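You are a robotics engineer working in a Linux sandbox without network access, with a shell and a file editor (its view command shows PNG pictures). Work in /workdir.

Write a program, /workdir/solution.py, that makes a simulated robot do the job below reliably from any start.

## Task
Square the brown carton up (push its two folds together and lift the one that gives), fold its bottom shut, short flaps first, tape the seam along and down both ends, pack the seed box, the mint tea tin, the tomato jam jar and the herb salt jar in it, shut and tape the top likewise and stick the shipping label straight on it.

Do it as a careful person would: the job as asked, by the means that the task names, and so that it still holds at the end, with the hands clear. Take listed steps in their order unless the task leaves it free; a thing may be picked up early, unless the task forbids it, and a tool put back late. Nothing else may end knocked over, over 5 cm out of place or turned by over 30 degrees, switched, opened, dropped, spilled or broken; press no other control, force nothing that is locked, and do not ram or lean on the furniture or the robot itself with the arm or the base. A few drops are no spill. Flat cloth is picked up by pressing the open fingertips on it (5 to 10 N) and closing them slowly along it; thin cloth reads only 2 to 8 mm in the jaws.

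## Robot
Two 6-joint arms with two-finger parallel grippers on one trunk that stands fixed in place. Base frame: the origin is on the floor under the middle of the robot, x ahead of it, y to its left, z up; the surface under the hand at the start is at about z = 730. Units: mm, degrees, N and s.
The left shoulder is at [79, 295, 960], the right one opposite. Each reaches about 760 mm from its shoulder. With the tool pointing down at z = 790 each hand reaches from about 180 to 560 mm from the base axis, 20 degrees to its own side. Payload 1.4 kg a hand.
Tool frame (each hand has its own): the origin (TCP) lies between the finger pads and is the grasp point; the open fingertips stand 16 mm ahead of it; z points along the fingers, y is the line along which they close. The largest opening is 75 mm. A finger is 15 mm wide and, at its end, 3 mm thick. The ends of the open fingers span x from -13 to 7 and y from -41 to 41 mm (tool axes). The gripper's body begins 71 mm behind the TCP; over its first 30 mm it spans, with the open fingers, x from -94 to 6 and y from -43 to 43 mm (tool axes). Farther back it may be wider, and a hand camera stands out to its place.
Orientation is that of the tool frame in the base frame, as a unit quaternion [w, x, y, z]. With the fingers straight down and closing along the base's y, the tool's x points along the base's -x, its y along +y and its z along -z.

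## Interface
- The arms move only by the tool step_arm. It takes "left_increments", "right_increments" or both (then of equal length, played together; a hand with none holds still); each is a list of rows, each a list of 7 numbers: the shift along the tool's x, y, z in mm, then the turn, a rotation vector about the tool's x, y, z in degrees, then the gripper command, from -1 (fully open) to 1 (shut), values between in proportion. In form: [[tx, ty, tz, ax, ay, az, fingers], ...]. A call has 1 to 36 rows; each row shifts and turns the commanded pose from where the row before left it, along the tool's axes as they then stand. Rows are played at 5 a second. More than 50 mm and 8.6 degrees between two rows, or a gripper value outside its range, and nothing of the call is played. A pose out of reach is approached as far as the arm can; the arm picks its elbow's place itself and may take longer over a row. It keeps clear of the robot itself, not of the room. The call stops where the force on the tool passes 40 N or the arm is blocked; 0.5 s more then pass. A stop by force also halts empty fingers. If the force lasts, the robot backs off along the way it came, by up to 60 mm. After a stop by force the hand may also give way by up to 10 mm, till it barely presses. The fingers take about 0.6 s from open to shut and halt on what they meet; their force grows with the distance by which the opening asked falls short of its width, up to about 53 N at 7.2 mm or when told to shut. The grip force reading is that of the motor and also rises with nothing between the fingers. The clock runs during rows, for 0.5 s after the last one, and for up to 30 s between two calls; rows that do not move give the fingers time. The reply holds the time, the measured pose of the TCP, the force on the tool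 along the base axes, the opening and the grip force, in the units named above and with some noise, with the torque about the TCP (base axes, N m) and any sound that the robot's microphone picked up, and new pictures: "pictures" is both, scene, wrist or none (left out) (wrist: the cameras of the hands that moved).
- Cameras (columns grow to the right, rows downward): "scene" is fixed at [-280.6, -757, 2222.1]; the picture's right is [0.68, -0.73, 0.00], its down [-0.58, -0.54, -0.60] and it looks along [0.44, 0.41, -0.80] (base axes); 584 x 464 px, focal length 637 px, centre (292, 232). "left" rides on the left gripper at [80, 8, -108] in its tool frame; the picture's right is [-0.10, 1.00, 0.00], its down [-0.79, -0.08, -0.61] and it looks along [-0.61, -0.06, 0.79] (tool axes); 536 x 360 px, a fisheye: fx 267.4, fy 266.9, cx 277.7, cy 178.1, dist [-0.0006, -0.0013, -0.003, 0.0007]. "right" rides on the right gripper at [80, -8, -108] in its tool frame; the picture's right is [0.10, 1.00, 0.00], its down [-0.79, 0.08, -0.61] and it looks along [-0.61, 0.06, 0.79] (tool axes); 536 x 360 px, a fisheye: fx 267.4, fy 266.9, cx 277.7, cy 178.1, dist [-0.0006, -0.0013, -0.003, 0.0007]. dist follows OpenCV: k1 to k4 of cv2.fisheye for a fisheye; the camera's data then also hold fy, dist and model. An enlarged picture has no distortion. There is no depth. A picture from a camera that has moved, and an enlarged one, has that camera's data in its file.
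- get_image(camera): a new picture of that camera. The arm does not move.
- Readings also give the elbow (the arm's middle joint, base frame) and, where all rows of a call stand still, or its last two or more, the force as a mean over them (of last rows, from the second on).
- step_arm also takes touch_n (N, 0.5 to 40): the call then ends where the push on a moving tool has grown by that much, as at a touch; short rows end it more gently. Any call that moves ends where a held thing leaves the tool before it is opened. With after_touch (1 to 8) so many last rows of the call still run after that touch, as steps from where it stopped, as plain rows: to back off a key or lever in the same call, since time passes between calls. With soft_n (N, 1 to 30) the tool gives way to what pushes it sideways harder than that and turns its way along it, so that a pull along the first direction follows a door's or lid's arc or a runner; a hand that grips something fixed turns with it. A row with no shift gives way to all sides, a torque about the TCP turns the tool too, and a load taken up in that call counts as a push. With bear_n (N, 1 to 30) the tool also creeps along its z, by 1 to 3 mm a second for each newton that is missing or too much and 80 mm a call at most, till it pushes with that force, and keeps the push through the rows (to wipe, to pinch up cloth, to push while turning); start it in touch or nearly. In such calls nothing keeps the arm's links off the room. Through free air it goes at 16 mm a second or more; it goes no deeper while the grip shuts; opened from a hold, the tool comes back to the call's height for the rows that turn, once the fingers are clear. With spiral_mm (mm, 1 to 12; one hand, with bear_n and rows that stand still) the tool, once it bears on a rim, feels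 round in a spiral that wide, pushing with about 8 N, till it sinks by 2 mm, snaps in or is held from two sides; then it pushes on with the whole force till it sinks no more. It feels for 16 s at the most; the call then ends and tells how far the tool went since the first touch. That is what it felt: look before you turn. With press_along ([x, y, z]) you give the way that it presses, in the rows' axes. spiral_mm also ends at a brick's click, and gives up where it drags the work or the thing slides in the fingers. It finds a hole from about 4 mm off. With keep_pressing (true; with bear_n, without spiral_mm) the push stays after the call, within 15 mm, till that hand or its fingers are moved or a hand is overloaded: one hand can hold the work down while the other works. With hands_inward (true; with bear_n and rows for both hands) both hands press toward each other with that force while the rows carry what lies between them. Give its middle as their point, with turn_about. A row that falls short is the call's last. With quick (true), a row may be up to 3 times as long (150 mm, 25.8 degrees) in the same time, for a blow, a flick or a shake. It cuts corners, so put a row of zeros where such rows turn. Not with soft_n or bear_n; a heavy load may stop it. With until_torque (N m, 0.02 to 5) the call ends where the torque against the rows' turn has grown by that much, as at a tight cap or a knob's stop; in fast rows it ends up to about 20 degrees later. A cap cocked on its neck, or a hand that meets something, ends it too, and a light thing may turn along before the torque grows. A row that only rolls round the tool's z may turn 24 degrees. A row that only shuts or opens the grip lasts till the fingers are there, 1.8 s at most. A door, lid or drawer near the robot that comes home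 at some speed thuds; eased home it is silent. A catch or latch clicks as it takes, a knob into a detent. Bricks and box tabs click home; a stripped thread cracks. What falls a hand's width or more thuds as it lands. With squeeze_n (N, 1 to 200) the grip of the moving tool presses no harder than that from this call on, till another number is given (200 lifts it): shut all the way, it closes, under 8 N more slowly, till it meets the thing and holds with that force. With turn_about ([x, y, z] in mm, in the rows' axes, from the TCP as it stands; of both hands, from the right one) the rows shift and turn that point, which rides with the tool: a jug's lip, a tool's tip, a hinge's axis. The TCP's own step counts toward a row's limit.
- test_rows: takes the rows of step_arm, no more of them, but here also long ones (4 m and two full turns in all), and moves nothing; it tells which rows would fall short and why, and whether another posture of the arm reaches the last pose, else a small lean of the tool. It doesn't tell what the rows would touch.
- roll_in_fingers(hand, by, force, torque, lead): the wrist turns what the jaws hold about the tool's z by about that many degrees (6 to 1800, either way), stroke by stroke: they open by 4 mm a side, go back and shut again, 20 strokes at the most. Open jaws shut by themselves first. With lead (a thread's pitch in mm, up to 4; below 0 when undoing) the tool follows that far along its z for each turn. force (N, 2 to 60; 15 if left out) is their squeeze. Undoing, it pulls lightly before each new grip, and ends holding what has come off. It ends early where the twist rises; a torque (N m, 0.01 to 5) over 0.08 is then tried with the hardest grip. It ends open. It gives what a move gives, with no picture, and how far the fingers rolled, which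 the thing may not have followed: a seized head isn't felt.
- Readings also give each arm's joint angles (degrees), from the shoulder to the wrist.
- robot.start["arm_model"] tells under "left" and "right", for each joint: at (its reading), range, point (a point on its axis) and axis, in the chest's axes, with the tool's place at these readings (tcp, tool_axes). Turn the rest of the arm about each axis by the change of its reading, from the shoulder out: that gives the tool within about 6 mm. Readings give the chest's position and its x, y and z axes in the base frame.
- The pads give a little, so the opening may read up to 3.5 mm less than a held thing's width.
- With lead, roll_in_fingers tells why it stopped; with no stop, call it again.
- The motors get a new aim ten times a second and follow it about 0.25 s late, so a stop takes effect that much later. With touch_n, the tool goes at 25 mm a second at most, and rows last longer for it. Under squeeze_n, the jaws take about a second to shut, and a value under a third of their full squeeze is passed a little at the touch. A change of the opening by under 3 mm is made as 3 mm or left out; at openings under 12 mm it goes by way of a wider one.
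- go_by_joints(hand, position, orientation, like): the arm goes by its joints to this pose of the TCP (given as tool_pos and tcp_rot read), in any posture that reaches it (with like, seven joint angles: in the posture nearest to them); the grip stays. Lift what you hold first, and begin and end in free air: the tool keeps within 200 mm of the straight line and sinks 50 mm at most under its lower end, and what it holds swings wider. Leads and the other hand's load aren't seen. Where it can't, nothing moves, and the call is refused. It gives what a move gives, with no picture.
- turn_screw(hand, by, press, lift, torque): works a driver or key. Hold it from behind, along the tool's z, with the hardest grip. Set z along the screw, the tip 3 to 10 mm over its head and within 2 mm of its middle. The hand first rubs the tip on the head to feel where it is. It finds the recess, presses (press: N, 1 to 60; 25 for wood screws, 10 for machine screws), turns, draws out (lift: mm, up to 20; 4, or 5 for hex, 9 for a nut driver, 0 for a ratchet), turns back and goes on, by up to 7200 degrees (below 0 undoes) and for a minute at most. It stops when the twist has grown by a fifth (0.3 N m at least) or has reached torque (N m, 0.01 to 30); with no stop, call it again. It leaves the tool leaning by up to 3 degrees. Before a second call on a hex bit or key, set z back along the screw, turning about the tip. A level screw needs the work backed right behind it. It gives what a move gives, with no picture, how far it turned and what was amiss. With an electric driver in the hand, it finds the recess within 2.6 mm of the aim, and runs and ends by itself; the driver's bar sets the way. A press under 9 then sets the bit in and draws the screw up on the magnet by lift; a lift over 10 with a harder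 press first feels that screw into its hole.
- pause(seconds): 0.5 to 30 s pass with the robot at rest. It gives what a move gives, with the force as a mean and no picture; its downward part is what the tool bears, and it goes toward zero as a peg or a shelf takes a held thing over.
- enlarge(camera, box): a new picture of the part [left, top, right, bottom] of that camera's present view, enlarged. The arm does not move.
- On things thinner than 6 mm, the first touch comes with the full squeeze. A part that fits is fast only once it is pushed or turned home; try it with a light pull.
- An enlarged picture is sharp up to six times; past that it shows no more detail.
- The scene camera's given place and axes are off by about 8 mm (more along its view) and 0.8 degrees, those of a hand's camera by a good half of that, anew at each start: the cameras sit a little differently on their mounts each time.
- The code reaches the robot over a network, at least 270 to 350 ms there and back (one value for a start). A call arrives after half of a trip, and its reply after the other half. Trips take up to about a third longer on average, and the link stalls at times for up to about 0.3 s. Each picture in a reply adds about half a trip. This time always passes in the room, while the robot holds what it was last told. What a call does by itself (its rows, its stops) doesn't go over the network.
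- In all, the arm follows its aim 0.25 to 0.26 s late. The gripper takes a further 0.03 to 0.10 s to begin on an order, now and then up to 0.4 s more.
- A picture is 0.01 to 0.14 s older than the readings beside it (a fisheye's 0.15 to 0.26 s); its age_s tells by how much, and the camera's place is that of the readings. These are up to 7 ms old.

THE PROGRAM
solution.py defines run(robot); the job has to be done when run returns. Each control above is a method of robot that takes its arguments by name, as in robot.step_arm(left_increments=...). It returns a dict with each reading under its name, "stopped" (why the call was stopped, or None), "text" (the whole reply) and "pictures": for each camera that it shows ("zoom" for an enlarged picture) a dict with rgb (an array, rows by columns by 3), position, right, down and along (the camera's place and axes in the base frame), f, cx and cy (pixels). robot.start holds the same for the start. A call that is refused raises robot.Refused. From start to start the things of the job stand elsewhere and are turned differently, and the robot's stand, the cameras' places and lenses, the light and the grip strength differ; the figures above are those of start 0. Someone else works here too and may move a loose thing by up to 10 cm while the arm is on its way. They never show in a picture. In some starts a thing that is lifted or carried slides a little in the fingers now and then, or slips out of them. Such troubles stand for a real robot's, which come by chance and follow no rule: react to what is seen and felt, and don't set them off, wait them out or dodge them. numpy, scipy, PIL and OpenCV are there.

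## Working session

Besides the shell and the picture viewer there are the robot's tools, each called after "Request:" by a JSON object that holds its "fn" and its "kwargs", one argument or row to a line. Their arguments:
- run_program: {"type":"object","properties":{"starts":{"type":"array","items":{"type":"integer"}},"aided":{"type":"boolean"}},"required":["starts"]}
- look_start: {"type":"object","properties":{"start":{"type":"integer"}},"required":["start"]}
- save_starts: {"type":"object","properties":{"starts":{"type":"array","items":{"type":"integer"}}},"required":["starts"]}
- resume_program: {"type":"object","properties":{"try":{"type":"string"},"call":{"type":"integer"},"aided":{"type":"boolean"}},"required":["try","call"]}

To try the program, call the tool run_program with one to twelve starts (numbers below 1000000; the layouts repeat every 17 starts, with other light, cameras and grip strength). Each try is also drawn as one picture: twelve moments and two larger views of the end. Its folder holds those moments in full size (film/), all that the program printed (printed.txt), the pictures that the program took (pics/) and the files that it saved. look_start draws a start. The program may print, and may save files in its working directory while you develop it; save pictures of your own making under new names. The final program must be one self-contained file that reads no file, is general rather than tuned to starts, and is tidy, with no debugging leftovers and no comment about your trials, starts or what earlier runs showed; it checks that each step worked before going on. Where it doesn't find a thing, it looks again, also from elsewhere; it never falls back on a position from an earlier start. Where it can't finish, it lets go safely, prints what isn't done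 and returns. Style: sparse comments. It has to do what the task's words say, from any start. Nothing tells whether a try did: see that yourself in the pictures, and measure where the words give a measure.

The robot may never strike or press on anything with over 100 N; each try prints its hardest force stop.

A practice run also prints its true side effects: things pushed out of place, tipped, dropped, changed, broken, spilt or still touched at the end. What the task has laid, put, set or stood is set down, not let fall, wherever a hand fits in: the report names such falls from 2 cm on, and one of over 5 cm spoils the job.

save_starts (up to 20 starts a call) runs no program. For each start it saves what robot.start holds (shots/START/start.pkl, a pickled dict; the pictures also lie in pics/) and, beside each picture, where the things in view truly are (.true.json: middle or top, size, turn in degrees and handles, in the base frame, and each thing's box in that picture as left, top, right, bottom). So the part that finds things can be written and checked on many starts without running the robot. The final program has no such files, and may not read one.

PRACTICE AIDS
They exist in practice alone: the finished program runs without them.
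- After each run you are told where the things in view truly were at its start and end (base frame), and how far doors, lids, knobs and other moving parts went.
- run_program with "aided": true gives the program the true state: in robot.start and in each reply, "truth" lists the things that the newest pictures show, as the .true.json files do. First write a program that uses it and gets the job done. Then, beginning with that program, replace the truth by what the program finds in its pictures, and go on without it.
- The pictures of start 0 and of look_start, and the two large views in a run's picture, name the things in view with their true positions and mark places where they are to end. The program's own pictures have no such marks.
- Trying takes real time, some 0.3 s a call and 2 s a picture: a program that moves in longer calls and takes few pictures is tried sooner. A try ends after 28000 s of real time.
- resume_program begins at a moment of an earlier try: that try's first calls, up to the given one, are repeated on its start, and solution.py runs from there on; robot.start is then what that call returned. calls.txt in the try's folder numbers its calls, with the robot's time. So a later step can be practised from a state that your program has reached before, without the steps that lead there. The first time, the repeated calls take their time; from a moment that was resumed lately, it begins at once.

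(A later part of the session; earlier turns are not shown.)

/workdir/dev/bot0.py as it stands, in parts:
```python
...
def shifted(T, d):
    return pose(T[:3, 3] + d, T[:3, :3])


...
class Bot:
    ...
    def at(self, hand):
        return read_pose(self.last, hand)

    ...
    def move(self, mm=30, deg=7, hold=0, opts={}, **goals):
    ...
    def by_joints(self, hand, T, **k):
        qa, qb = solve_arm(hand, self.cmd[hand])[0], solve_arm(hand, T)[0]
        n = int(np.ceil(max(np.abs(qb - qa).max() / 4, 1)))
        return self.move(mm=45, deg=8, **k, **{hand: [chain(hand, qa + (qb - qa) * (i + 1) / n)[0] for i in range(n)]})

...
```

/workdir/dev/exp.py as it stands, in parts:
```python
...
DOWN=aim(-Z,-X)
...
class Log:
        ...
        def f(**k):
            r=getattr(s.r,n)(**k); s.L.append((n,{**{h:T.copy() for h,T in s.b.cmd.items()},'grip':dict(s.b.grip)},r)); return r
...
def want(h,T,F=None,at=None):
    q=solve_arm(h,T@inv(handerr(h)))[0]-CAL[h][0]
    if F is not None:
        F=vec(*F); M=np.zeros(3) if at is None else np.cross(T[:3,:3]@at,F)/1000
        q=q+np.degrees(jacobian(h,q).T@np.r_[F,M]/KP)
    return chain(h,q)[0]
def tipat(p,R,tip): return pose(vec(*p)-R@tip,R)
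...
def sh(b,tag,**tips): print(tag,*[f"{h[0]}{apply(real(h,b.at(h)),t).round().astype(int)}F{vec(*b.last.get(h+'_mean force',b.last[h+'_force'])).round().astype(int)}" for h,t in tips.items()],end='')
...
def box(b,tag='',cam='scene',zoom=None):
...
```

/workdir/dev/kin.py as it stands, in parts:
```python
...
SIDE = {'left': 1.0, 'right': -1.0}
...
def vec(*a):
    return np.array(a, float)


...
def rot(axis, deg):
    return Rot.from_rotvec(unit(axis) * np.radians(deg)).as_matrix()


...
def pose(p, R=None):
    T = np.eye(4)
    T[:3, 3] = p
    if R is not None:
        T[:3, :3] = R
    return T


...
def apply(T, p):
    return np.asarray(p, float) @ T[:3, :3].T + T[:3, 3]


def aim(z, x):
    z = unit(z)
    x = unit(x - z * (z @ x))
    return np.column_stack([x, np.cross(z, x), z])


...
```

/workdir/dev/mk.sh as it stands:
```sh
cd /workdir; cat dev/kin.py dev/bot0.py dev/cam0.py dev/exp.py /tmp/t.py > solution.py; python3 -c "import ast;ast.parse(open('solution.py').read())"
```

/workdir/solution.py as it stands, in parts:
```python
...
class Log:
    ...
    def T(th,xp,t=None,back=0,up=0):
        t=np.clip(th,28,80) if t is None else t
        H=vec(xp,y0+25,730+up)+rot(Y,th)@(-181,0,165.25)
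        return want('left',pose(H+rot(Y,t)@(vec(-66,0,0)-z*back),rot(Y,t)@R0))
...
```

```bash
cd /workdir
tail -2 runs/033_start4/calls.txt; cat > /tmp/t.py <<'EOF'
FROM='033_start4'
def main(b):
    C=pose((415,-159,907.5)); tip=vec(7,0,16)
    def P(h,a,r=60,t=None,up=0):
        s=SIDE[h]; A=np.radians(a); t=np.interp(a,[0,90,135],[40,30,20]) if t is None else t
        p=vec(0,s*117,up)+r*vec(0,-s*np.sin(A),np.cos(A))+2*vec(0,s*np.cos(A),np.sin(A))
        R=rot(X,-s*t)@rot(Y,-5)@aim(-Z,s*Y)
        return want(h,tipat(apply(C,p),R,tip))
    def go(*A,hold=2,**k): b.move(mm=10,deg=5,hold=hold,**{h:[P(h,a,**k) for a in A] for h in SIDE})
    b.move(left=shifted(b.cmd['left'],vec(-20,60,20)))
    b.by_joints('left',P('left',-25,up=50));b.by_joints('right',P('right',-25,up=50))
    go(-25);go(0,20,45);sh(b,45,left=tip,right=tip);box(b)
    go(20,0);box(b,'rel')
    go(20,45,70,90);sh(b,90,left=tip,right=tip);box(b)
    go(70,45,30);box(b,'rel')
    go(45,70,90,110,r=55);sh(b,110,left=tip,right=tip);box(b)
    go(90,70,50,r=55);box(b,'rel')
    go(70,90,110,135,r=50);sh(b,135,left=tip,right=tip);box(b)
    go(110,90,70,50,r=50);box(b,'rel')
EOF
sh dev/mk.sh; python3 dev/dry.py 033_start4 61
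```

```text
61 106.4 s step_arm
62 106.7 s get_image
IK! right (array([ -12.5,   17.6,   75.2,   90.2,   50.5, -105.7]), np.float64(-2.150361905671886))
IK! right (array([ -12.5,   17.2,   77.6,   88.1,   50.5, -105.7]), np.float64(-0.11080033540102363)) | IK problems: 2
```

```bash
cd /workdir; sed -i 's/rot(Y,-5)@aim/rot(Y,-9)@aim/; s/\[40,30,20\]/[35,30,20]/' /tmp/t.py; sh dev/mk.sh; python3 dev/dry.py 033_start4 61
```

```text
 | IK problems: 0
```

Request:
{"fn": "resume_program", "kwargs": {
  "try": "runs/033_start4",
  "call": 61,
  "aided": true
}}

```text
start 4: the program ran to its end; ended at 142 s after 20 calls; force stops 3, the hardest at 55 N; side effects: parcel left bottom is still touched; parcel right bottom is still touched; parcel front bottom is still touched; picture: runs/034_start4/film.png
truly, at the start (base frame, mm): brown carton middle [410.0, -137.0, 732.0], turned -90.0 degrees; seed box middle [415.0, 60.0, 745.0], turned -82.0 degrees; brown carton inside top [365.0, -137.0, 813.0], turned -90.0 degrees; mint tea tin middle [280.0, 249.0, 762.0], turned 134.0 degrees; tomato jam jar middle [281.0, 71.0, 761.0], turned -89.0 degrees; herb salt jar middle [371.0, 170.0, 759.0], turned 123.0 degrees; shipping label middle [545.0, 128.0, 805.0], turned -90.0 degrees; brown carton left bottom flap middle [323.0, -102.0, 738.0], turned to 0.0 degrees (shut 90.0, open 0.0); brown carton front bottom flap middle [319.0, -137.0, 732.0], turned to 0.0 degrees (shut 90.0, open 0.0); brown carton left wall middle [410.0, -102.0, 738.0], turned to 2.0 degrees (shut 90.0, open 0.0); brown carton back bottom flap middle [319.0, -297.0, 741.0], turned to 0.0 degrees (shut 90.0, open 0.0); brown carton left top flap middle [497.0, -102.0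, 738.0], turned to 0.0 degrees (shut 90.0, open 0.0); brown carton back wall middle [410.0, -297.0, 741.0], turned to 178.0 degrees (shut 90.0, open 0.0); brown carton front top flap middle [501.0, -137.0, 732.0], turned to 0.0 degrees (shut 90.0, open 0.0); brown carton right bottom flap middle [323.0, -332.0, 735.0], turned to -0.0 degrees (shut 90.0, open 0.0); brown carton right wall middle [410.0, -332.0, 735.0], turned to 2.0 degrees (shut 90.0, open 0.0)
truly, at the end (base frame, mm): brown carton middle [370.0, -158.0, 857.0], turned -79.0 degrees; seed box middle [415.0, 60.0, 745.0], turned -82.0 degrees; mint tea tin middle [280.0, 249.0, 762.0], turned 134.0 degrees; tomato jam jar middle [281.0, 71.0, 761.0], turned -89.0 degrees; herb salt jar middle [371.0, 170.0, 759.0], turned 123.0 degrees; shipping label middle [545.0, 128.0, 805.0], turned -90.0 degrees; brown carton left bottom flap middle [434.0, -72.0, 903.0], turned to 94.4 degrees (shut 90.0, open 0.0); brown carton right bottom flap middle [466.0, -226.0, 925.0], turned to 62.3 degrees (shut 90.0, open 0.0); brown carton front bottom flap middle [364.0, -160.0, 948.0], turned to -5.1 degrees (shut 90.0, open 0.0); brown carton left wall middle [429.0, -31.0, 859.0], turned to 87.6 degrees (shut 90.0, open 0.0); brown carton right wall middle [473.0, -261.0, 859.0], turned to 87.6 degrees (shut 90.0, open 0.0); brown carton back bottom flap middle [530.0, -134.0, 953.0], turned to -1.4 degrees (shut 90.0, open 0.0); brown carton back wall middle [532.0, -134.0, 861.0], turned to 92.4 degrees (shut 90.0, open 0.0); brown carton left top flap middle [431.0, -31.0, 772.0], turned to 0.1 degrees (shut 90.0, open 0.0); brown carton right top flap middle [475.0, -260.0, 772.0], turned to 0.2 degrees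 (shut 90.0, open 0.0); brown carton front top flap middle [358.0, -161.0, 768.0], turned to -20.7 degrees (shut 90.0, open 0.0)
truly, parts that move: brown carton left bottom flap turns from 90 (shut) to 0 (open) degrees: 0 at the start, 0 to 97.6 on the way, 94.4 at the end; brown carton front bottom flap turns from 90 (shut) to 0 (open) degrees: 0 at the start, -7.9 to 0 on the way, -5.1 at the end; brown carton left wall turns from 90 (shut) to 0 (open) degrees: 2 at the start, 2 to 89.9 on the way, 87.6 at the end; brown carton back bottom flap turns from 90 (shut) to 0 (open) degrees: 0 at the start, -17.3 to 9.6 on the way, -1.4 at the end; brown carton left top flap turns from 90 (shut) to 0 (open) degrees: 0 at the start, 0 to 0.1 on the way, 0.1 at the end; brown carton back wall turns from 90 (shut) to 0 (open) degrees: 178 at the start, 90.1 to 178 on the way, 92.4 at the end; brown carton front top flap turns from 90 (shut) to 0 (open) degrees: 0 at the start, -20.7 to 0 on the way, -20.7 at the end; brown carton right bottom flap turns from 90 (shut) to 0 (open) degrees: -0 at the start, -0 to 71.4 on the way, 62.3 at the end
resumed 106.4 106.4
45 l[415 -69 950]F[-3  9  2] r[ 416 -244  950]F[ 2 -6  4]  bw=99 [ 510 -156  861] ax[0.0, 0.0, 1.0] c[ 347 -162  861]y-79 bb=-5 fb=-5 lb=40 rb=41
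rel  bw=98 [ 510 -153  861] ax[0.0, 0.0, 1.0] c[ 347 -165  861]y-78 lb=18 rb=19
90 l[427 -93 921]F[ 1  7 14] r[ 416 -222  920]F[-3 -7 28]  bw=93 [ 515 -138  861] ax[0.0, 0.0, 1.0] c[ 353 -163  861]y-78 fb=-4 lb=79 rb=68
rel  bw=93 [ 511 -139  861] ax[0.0, 0.0, 1.0] c[ 350 -164  861]y-78 lb=42 rb=36
STOP stopped in row 11 (right hand): the force on the tool passed its limit at 43 N (the readings are from after the stop); the commanded pose is now the measured one
110 l[429 -97 904]F[2 6 5] r[ 439 -225  921]F[-2 -5 38]  bw=92 [ 530 -130  861] ax[-0.02, 0.0, 1.0] c[ 369 -160  859]y-77 fb=-8 lb=98 rb=70
rel  bw=90 [ 511 -131  861] ax[0.0, 0.0, 1.0] c[ 350 -162  861]y-79 lb=59 rb=50
STOP stopped in row 7 (right hand): the force on the tool passed its limit at 55 N (the readings are from after the stop); the commanded pose is now the measured one
135 l[422 -93 909]F[ 4 -1  3] r[ 430 -237  922]F[-3 -2 17]  bw=92 [ 532 -134  861] ax[-0.02, -0.01, 1.0] c[ 370 -158  857]y-79 fb=-5 lb=92 rb=63
STOP stopped in row 5 (right hand): the force on the tool passed its limit at 48 N (the readings are from after the stop); the commanded pose is now the measured one
rel  bw=92 [ 532 -134  861] ax[-0.02, -0.01, 1.0] c[ 370 -158  857]y-79 fb=-5 lb=94 rb=62
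```

```bash
cd /workdir; python3 - <<'EOF'
import cv2,numpy as np,glob
fs=sorted(glob.glob('runs/034_start4/pics/*scene.png'))[-8:]
ims=[cv2.resize(cv2.imread(f)[100:340,180:440],None,fx=1.5,fy=1.5,interpolation=cv2.INTER_CUBIC) for f in fs]
cv2.imwrite('dev/v/a.png',np.vstack([np.hstack(ims[:4]),np.hstack(ims[4:])]))
EOF
```

```text
(no output)
```

View /workdir/dev/v/a.png

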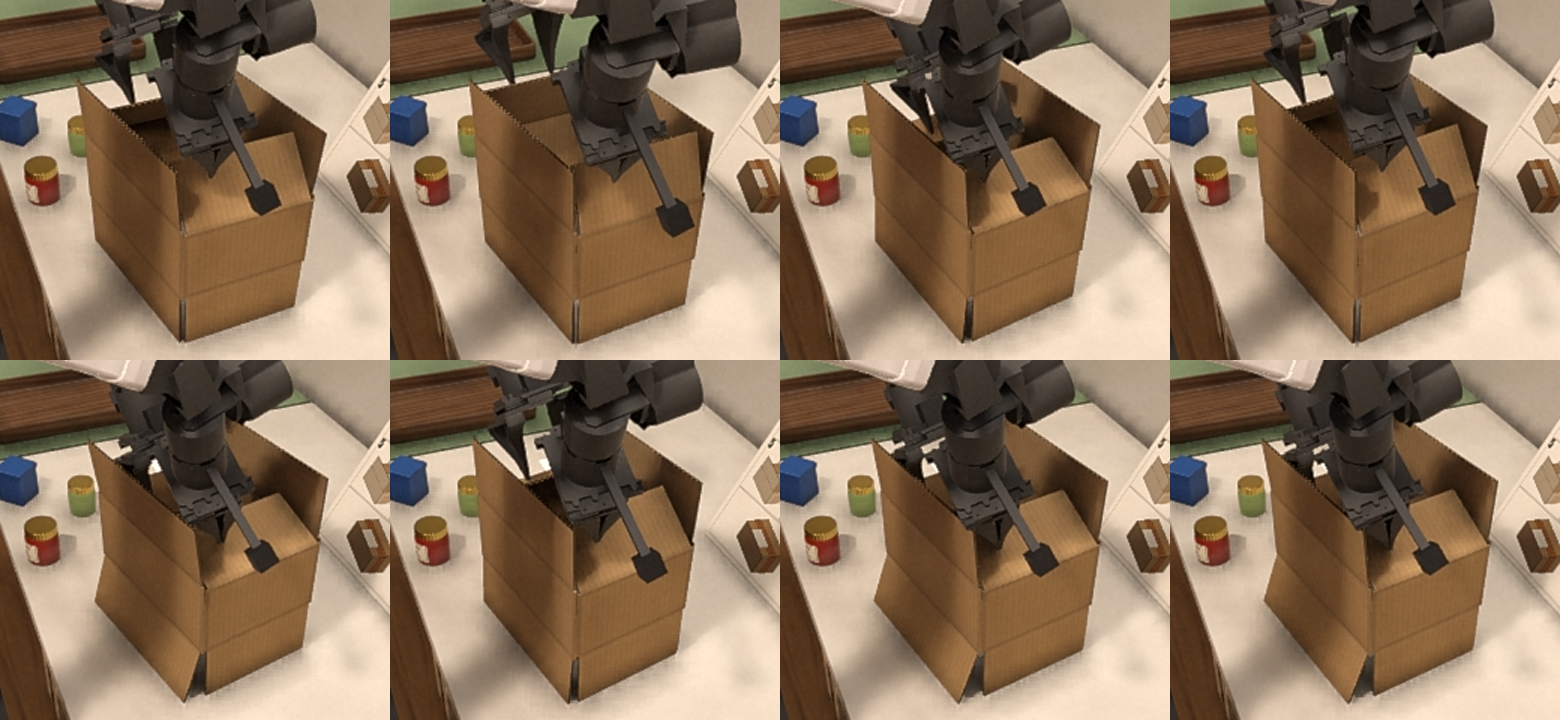

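```bash
cd /workdir
python3 - <<'EOF'
s=open('/tmp/t.py').read()
s=s[:s.index("    b.move(left=shifted")].replace('p=vec(0,s*117,up)','p=vec(10,s*117,up)')+'''    b.grip['left']=1
    b.move(left=shifted(b.cmd['left'],vec(-20,60,20)))
    b.by_joints('left',P('left',-25,up=50));b.by_joints('right',P('right',-25,up=50))
    go(-25);go(0,20,45,70,90);sh(b,90,left=tip,right=tip);box(b)
    go(70,45,20,0,hold=0);go(0,up=60,hold=0);box(b,'rel')
    c=b.T['c']; C=pose((*c['centre'][:2],911),rot(Z,c['yaw']+90))@pose((81.75,0,0))
    def Q(h,a,r=60,up=0):
        s=SIDE[h]; A=np.radians(a)
        p=vec(-s*81.75,s*5,up)+r*vec(s*np.sin(A),0,np.cos(A))+2*vec(-s*np.cos(A),0,np.sin(A))
        R=rot(X,-s*(45 if s>0 else 30))@rot(Y,-5)@aim(-Z,s*X)
        return want(h,tipat(apply(C,p),C[:3,:3]@R,tip))
    def go2(*A,hold=2,**k): b.move(mm=10,deg=5,hold=hold,**{h:[Q(h,a,**k) for a in A] for h in SIDE})
    b.by_joints('left',Q('left',-20,up=60));b.by_joints('right',Q('right',-20,up=60))
    go2(-20)
    for a in ((0,15),(30,),(50,),(70,),(90,)): go2(*a);sh(b,a,left=tip,right=tip);box(b)
    go2(70,45,20,0);box(b,'rel')
'''
open('/tmp/t.py','w').write(s)
EOF
sh dev/mk.sh; python3 dev/dry.py 033_start4 61
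```

```text
IK! right (array([ 6.3, 56.2, 15.2, 99.1, 60.5,  6. ]), np.float64(-11.085461369340948))
IK! right (array([ 6.3, 55.7, 18.1, 96.7, 60.5,  6. ]), np.float64(-8.682370692116521))
IK! right (array([ 6.4, 57.4, 23. , 90. , 60.5,  6.1]), np.float64(-2.019465494627539))
IK! left (array([  53.3,   18.7,   99.7,   21.7,   69.2, -118.9]), np.float64(-0.9410694224784351))
IK! left (array([  51.4,   21.6,   98.6,   20.4,   67.9, -120.4]), np.float64(-2.4382436530332825))
IK! left (array([  50.2,   24.3,   98.8,   17.7,   67.2, -121.4]), np.float64(-3.4159345670280743))
IK! left (array([  49.7,   26.5,  100.5,   14. ,   66.9, -121.8]), np.float64(-3.7916144727970362))
IK! left (array([  49.9,   25.7,  100. ,   15.3,   67. , -121.7]), np.float64(-3.666826606905687)) | IK problems: 8
```

```bash
cd /workdir; sed -i 's/R=rot(X,-s\*(45 if s>0 else 30))@rot(Y,-5)@aim(-Z,s\*X)/R=rot(X,-45)@rot(Y,-5)@aim(-Z,rot(Z,12)@X) if s>0 else rot(X,25)@rot(Y,-15)@DOWN/; s/-20,up=60/-20,up=45/g' /tmp/t.py; sh dev/mk.sh; python3 dev/dry.py 033_start4 61
```

```text
IK! right (array([ 8.2, 54.2, 15.2, 90.5, 67.9, 11.5]), np.float64(-2.453242142318473)) | IK problems: 1
```

Request:
{"fn": "resume_program", "kwargs": {
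  "try": "runs/033_start4",
  "call": 61,
  "aided": true
}}

```text
start 4: the program ran to its end; ended at 151 s after 24 calls; force stops 0; side effects: none; picture: runs/035_start4/film.png
truly, at the start (base frame, mm): brown carton middle [410.0, -137.0, 732.0], turned -90.0 degrees; seed box middle [415.0, 60.0, 745.0], turned -82.0 degrees; brown carton inside top [365.0, -137.0, 813.0], turned -90.0 degrees; mint tea tin middle [280.0, 249.0, 762.0], turned 134.0 degrees; tomato jam jar middle [281.0, 71.0, 761.0], turned -89.0 degrees; herb salt jar middle [371.0, 170.0, 759.0], turned 123.0 degrees; shipping label middle [545.0, 128.0, 805.0], turned -90.0 degrees; brown carton left bottom flap middle [323.0, -102.0, 738.0], turned to 0.0 degrees (shut 90.0, open 0.0); brown carton front bottom flap middle [319.0, -137.0, 732.0], turned to 0.0 degrees (shut 90.0, open 0.0); brown carton left wall middle [410.0, -102.0, 738.0], turned to 2.0 degrees (shut 90.0, open 0.0); brown carton back bottom flap middle [319.0, -297.0, 741.0], turned to 0.0 degrees (shut 90.0, open 0.0); brown carton left top flap middle [497.0, -102.0, 738.0], turned to 0.0 degrees (shut 90.0, open 0.0); brown carton back wall middle [410.0, -297.0, 741.0], turned to 178.0 degrees (shut 90.0, open 0.0); brown carton front top flap middle [501.0, -137.0, 732.0], turned to 0.0 degrees (shut 90.0, open 0.0); brown carton right bottom flap middle [323.0, -332.0, 735.0], turned to -0.0 degrees (shut 90.0, open 0.0); brown carton right wall middle [410.0, -332.0, 735.0], turned to 2.0 degrees (shut 90.0, open 0.0)
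truly, at the end (base frame, mm): brown carton middle [370.0, -141.0, 861.0], turned -58.0 degrees; brown carton inside top [440.0, -98.0, 906.0], turned -58.0 degrees; tomato jam jar middle [281.0, 71.0, 761.0], turned -89.0 degrees; shipping label middle [545.0, 128.0, 805.0], turned -90.0 degrees; brown carton front bottom flap middle [371.0, -141.0, 953.0], turned to 1.1 degrees (shut 90.0, open 0.0); brown carton right bottom flap middle [512.0, -243.0, 949.0], turned to 1.4 degrees (shut 90.0, open 0.0); brown carton back bottom flap middle [534.0, -147.0, 953.0], turned to -1.3 degrees (shut 90.0, open 0.0); brown carton left bottom flap middle [391.0, -46.0, 949.0], turned to 1.4 degrees (shut 90.0, open 0.0); brown carton right wall middle [512.0, -244.0, 861.0], turned to 55.1 degrees (shut 90.0, open 0.0); brown carton left wall middle [391.0, -45.0, 861.0], turned to 55.1 degrees (shut 90.0, open 0.0); brown carton back wall middle [533.0, -148.0, 861.0], turned to 124.9 degrees (shut 90.0, open 0.0); brown carton front top flap middle [370.0, -142.0, 770.0], turned to -0.9 degrees (shut 90.0, open 0.0); brown carton left top flap middle [391.0, -45.0, 774.0], turned to 0.0 degrees (shut 90.0, open 0.0); brown carton right top flap middle [512.0, -244.0, 774.0], turned to 0.2 degrees (shut 90.0, open 0.0); brown carton back top flap middle [532.0, -149.0, 770.0], turned to 2.1 degrees (shut 90.0, open 0.0); leaflet middle [794.0, -237.0, 863.0], turned -90.0 degrees
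truly, parts that move: brown carton left bottom flap turns from 90 (shut) to 0 (open) degrees: 0 at the start, 0 to 14.5 on the way, 1.4 at the end; brown carton front bottom flap turns from 90 (shut) to 0 (open) degrees: 0 at the start, -13.9 to 1.1 on the way, 1.1 at the end; brown carton left wall turns from 90 (shut) to 0 (open) degrees: 2 at the start, 2 to 82.5 on the way, 55.1 at the end; brown carton back bottom flap turns from 90 (shut) to 0 (open) degrees: 0 at the start, -9.5 to 0.8 on the way, -1.3 at the end; brown carton left top flap turns from 90 (shut) to 0 (open) degrees: 0 at the start, 0 to 0 on the way, 0 at the end; brown carton back wall turns from 90 (shut) to 0 (open) degrees: 178 at the start, 97.5 to 178 on the way, 124.9 at the end; brown carton front top flap turns from 90 (shut) to 0 (open) degrees: 0 at the start, -3.6 to 1.2 on the way, -0.9 at the end; brown carton right bottom flap turns from 90 (shut) to 0 (open) degrees: -0 at the start, -0 to 10.2 on the way, 1.4 at the end
resumed 106.4 106.4
90 l[423 -99 917]F[-3  7 10] r[ 438 -221  915]F[ 1 -6  8]  bw=165 [ 484 -206  861] ax[0.0, 0.0, 1.0] c[ 355 -109  861]y-53 bb=-10 bt=-2 fb=-14 ft=-4 lb=14 rb=10
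rel  bw=132 [ 496 -170  861] ax[0.0, 0.0, 1.0] c[ 334 -184  861]y-44
IK! right (array([ 22.8,  57.1,  15.2, 102.5,  61.4, -22.6]), np.float64(-14.470043246876983))
REACH righ (row 4: the arm would meet the other arm; short by 10.0 mm and 3.0 degrees)
IK! right (array([ 22.8,  56.9,  17.3, 100.6,  61.4, -22.6]), np.float64(-12.58598485881214))
IK! right (array([ 21.1,  59.2,  15.2, 101.3,  61.3, -24.6]), np.float64(-13.250323526472556))
(0, 15) l[ 339 -170  965]F[ 1 -4  0] r[ 462 -248 1019]F[-4  1 -2]  bw=129 [ 502 -164  861] ax[0.0, 0.0, 1.0] c[ 340 -177  861]y-48
IK! right (array([ 20.7,  50.6,  32.6,  92.6,  61.3, -25. ]), np.float64(-4.626432148332555))
(30,) l[ 350 -159  960]F[ 1 -4  1] r[ 460 -261 1010]F[1 0 1]  bw=126 [ 512 -159  861] ax[0.0, 0.0, 1.0] c[ 349 -165  861]y-52
(50,) l[ 360 -147  947]F[ 1 -4  0] r[ 464 -274  993]F[0 0 1]  bw=125 [ 521 -154  861] ax[0.0, 0.0, 1.0] c[ 358 -152  861]y-56
(70,) l[ 369 -139  930]F[ 1 -3  0] r[ 470 -281  975]F[0 0 1]  bw=125 [ 530 -149  861] ax[0.0, 0.0, 1.0] c[ 367 -144  861]y-58
(90,) l[ 371 -136  913]F[0 0 1] r[ 479 -280  955]F[0 0 1]  bw=125 [ 533 -148  861] ax[0.0, 0.0, 1.0] c[ 370 -141  861]y-58
IK! right (array([ 21.9,  59.8,  15.2, 100.3,  61.4, -23.7]), np.float64(-12.250046574159825))
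rel  bw=125 [ 533 -148  861] ax[0.0, 0.0, 1.0] c[ 370 -141  861]y-58
```

```bash
cd /workdir; ls runs/035_start4/film | tr '\n' ' '; sed -n 62,68p runs/035_start4/calls.txt| tr '\n' ';'; python3 - <<'EOF'
import cv2,numpy as np,glob
fs=[f for f in sorted(glob.glob('runs/035_start4/film/*.png')) if 104<=int(f.split('_')[-1][:-5])<=128][:3]+sorted(glob.glob('runs/035_start4/pics/*scene.png'))[-8:][:1]
print(fs)
ims=[cv2.resize(cv2.imread(f)[80:340,180:440],None,fx=1.5,fy=1.5,interpolation=cv2.INTER_CUBIC) for f in fs]
cv2.imwrite('dev/v/a.png',np.hstack(ims))
EOF
```

```text
00_104s.png 01_111s.png 02_118s.png 03_122s.png 04_128s.png 05_135s.png 06_140s.png 07_142s.png 08_145s.png 09_147s.png 10_151s.png 11_151s.png 62 108.3 s step_arm;63 110.5 s step_arm;64 115.2 s step_arm;65 117.6 s step_arm;66 121.8 s step_arm;67 122.1 s get_image;68 125.5 s step_arm;['runs/035_start4/film/00_104s.png', 'runs/035_start4/film/01_111s.png', 'runs/035_start4/film/02_118s.png', 'runs/035_start4/pics/093_scene.png']
```

View /workdir/dev/v/a.png

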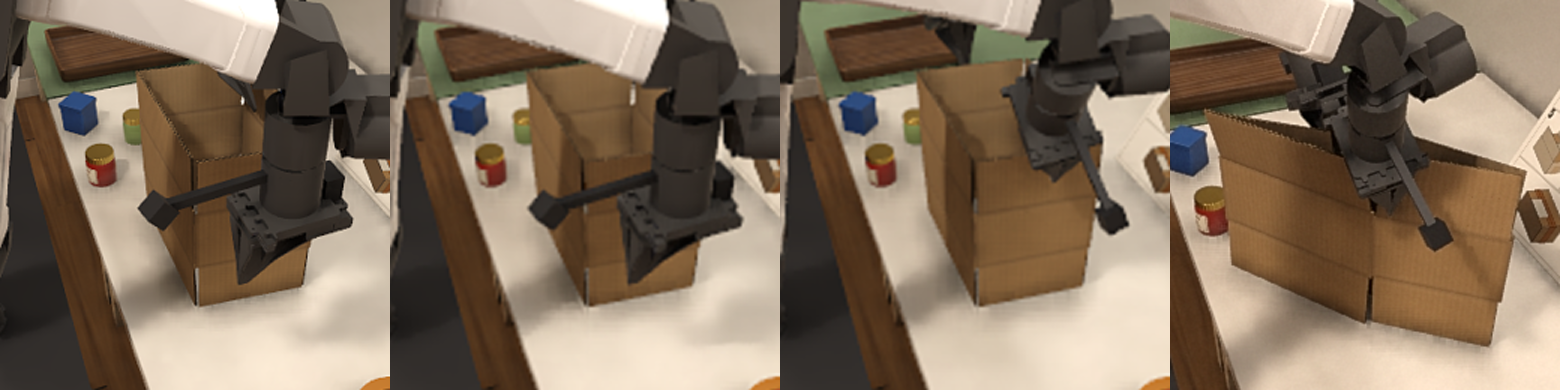

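```bash
cd /workdir
cat > /tmp/t.py <<'EOF'
def main(b):
    b.grip['right']=b.grip['left']=1
    def cp(tag):
        r=b.robot.get_image(camera='scene'); c=[t for t in r['truth'] if t['name']=='brown carton']; print(' c',c and (c[0]['centre'][:2],c[0]['yaw']))
    tl=vec(4,-3,16)
    Lp=lambda z,F=None: want('left',tipat((410,-60,z),rot(X,-15)@rot(Y,-10)@DOWN,tl),F,tl)
    b.move(left=Lp(800))
    for name,R,tip in (('end',DOWN,vec(0,0,16)),('flat',rot(Y,-30)@DOWN,vec(7,0,16)),('side',rot(X,30)@DOWN,vec(0,3,16))):
        P=lambda x,y,z,F=None: want('right',tipat((x,y,z),R,tip),F,tip)
        for pin in (0,1):
            b.move(right=P(410,-240,760),left=Lp(760))
            b.move(right=P(410,-240,742),left=Lp(738 if pin else 760),mm=6)
            b.move(right=P(410,-240,742,(0,0,-12)),left=Lp(738,(0,0,-25)) if pin else Lp(760),mm=6,hold=3);sh(b,name+str(pin),right=tip)
            d=(lambda k:(410+k,-240)) if name=='side' else (lambda k:(410,-240+k))
            for k in ((40,0) if not pin else (25,50)):
                b.move(right=P(*d(k),742,(0,0,-12)),mm=4,hold=2);sh(b,'',right=tip)
                if k==40: cp('')
            if pin: cp('')
            b.move(right=shifted(b.at('right'),vec(0,0,25)),left=Lp(760))
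EOF
sh dev/mk.sh; python3 dev/dry.py
```

```text
 | IK problems: 0
```

Request:
{"fn": "run_program", "kwargs": {
  "starts": [4],
  "aided": true
}}

```text
start 4: the program ran to its end; ended at 81 s after 43 calls; force stops 0; side effects: none; picture: runs/036_start4/film.png
truly, at the start (base frame, mm): brown carton middle [410.0, -137.0, 732.0], turned -90.0 degrees; seed box middle [415.0, 60.0, 745.0], turned -82.0 degrees; brown carton inside top [365.0, -137.0, 813.0], turned -90.0 degrees; mint tea tin middle [280.0, 249.0, 762.0], turned 134.0 degrees; tomato jam jar middle [281.0, 71.0, 761.0], turned -89.0 degrees; herb salt jar middle [371.0, 170.0, 759.0], turned 123.0 degrees; shipping label middle [545.0, 128.0, 805.0], turned -90.0 degrees; brown carton left bottom flap middle [323.0, -102.0, 738.0], turned to 0.0 degrees (shut 90.0, open 0.0); brown carton front bottom flap middle [319.0, -137.0, 732.0], turned to 0.0 degrees (shut 90.0, open 0.0); brown carton left wall middle [410.0, -102.0, 738.0], turned to 2.0 degrees (shut 90.0, open 0.0); brown carton back bottom flap middle [319.0, -297.0, 741.0], turned to 0.0 degrees (shut 90.0, open 0.0); brown carton left top flap middle [497.0, -102.0, 738.0], turned to 0.0 degrees (shut 90.0, open 0.0); brown carton back wall middle [410.0, -297.0, 741.0], turned to 178.0 degrees (shut 90.0, open 0.0); brown carton front top flap middle [501.0, -137.0, 732.0], turned to 0.0 degrees (shut 90.0, open 0.0); brown carton right bottom flap middle [323.0, -332.0, 735.0], turned to -0.0 degrees (shut 90.0, open 0.0); brown carton right wall middle [410.0, -332.0, 735.0], turned to 2.0 degrees (shut 90.0, open 0.0)
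truly, at the end (base frame, mm): brown carton middle [416.0, -113.0, 732.0], turned -83.0 degrees; seed box middle [415.0, 60.0, 745.0], turned -82.0 degrees; brown carton inside top [372.0, -118.0, 813.0], turned -83.0 degrees; mint tea tin middle [280.0, 249.0, 762.0], turned 134.0 degrees; tomato jam jar middle [281.0, 71.0, 761.0], turned -89.0 degrees; herb salt jar middle [371.0, 170.0, 759.0], turned 123.0 degrees; shipping label middle [545.0, 128.0, 805.0], turned -90.0 degrees; brown carton back wall middle [437.0, -271.0, 741.0], turned to 178.0 degrees (shut 90.0, open 0.0); brown carton left wall middle [412.0, -78.0, 738.0], turned to 2.0 degrees (shut 90.0, open 0.0); brown carton right wall middle [441.0, -306.0, 735.0], turned to 2.0 degrees (shut 90.0, open 0.0); brown carton back top flap middle [527.0, -260.0, 741.0], turned to 0.0 degrees (shut 90.0, open 0.0); brown carton left top flap middle [498.0, -67.0, 738.0], turned to 0.0 degrees (shut 90.0, open 0.0); brown carton left bottom flap middle [325.0, -89.0, 738.0], turned to 0.0 degrees (shut 90.0, open 0.0); brown carton right top flap middle [528.0, -295.0, 735.0], turned to 0.0 degrees (shut 90.0, open 0.0); brown carton back bottom flap middle [346.0, -283.0, 741.0], turned to 0.0 degrees (shut 90.0, open 0.0); brown carton right bottom flap middle [354.0, -317.0, 735.0], turned to 0.0 degrees (shut 90.0, open 0.0)
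truly, parts that move: brown carton left bottom flap turns from 90 (shut) to 0 (open) degrees: 0 at the start, 0 to 0 on the way, 0 at the end; brown carton front bottom flap turns from 90 (shut) to 0 (open) degrees: 0 at the start, 0 to 0.1 on the way, 0.1 at the end; brown carton left wall turns from 90 (shut) to 0 (open) degrees: 2 at the start, 2 to 2 on the way, 2 at the end; brown carton back bottom flap turns from 90 (shut) to 0 (open) degrees: 0 at the start, 0 to 0 on the way, 0 at the end; brown carton left top flap turns from 90 (shut) to 0 (open) degrees: 0 at the start, 0 to 0 on the way, 0 at the end; brown carton back wall turns from 90 (shut) to 0 (open) degrees: 178 at the start, 178 to 178 on the way, 178 at the end; brown carton front top flap turns from 90 (shut) to 0 (open) degrees: 0 at the start, 0 to 0.1 on the way, 0.1 at the end; brown carton right bottom flap turns from 90 (shut) to 0 (open) degrees: -0 at the start, -0 to -0 on the way, 0 at the end
end0 r[ 409 -241  740]F[1 0 8] r[ 408 -212  740]F[-2 -4  7] c ([406.0, -112.0], -89.0)
 r[ 408 -227  740]F[1 5 8]end1 r[ 409 -239  740]F[-1  0  7] r[ 409 -228  740]F[-2 -5  7] r[ 408 -206  740]F[-1 -4  6] c ([407.0, -122.0], -89.0)
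flat0 r[ 401 -241  739]F[0 0 9] r[ 402 -212  739]F[-1 -4  8] c ([402.0, -98.0], -86.0)
 r[ 403 -230  739]F[1 3 5]flat1 r[ 401 -241  739]F[0 0 6] r[ 401 -233  739]F[-1 -6  9] r[ 401 -208  739]F[-2 -6  9] c ([401.0, -111.0], -86.0)
side0 r[ 408 -244  740]F[1 0 9] r[ 433 -245  740]F[-6  0  8] c ([416.0, -113.0], -83.0)
 r[ 428 -245  739]F[ 6 -3 15]side1 r[ 408 -244  740]F[-1 -1 10] r[ 415 -245  741]F[-6  0  7] r[ 438 -246  741]F[-7  1  7] c ([416.0, -113.0], -83.0)
```

```bash
cd /workdir; ls; ls dev runs
```

```text
dev
pics
runs
shots
solution.py
start0
dev:
bot0.py
calib_study.py
calib_study2.py
cam0.py
dry.py
exp.py
kin.py
lib0.py
mk.sh
sheet.py
tips_study.py
v

runs:
002_start8
003_start4
004_start4
005_start4
006_start4
007_start4
008_start4
009_start4
010_start4
011_start4
012_start4
013_start4
014_start4
015_start4
016_start4
017_start4
018_start4
019_start4
020_start4
021_start4
022_start4
023_start4
024_start4
025_start4
026_start4
027_start4
028_start4
029_start4
030_start4
031_start4
032_start4
033_start4
034_start4
035_start4
036_start4
```

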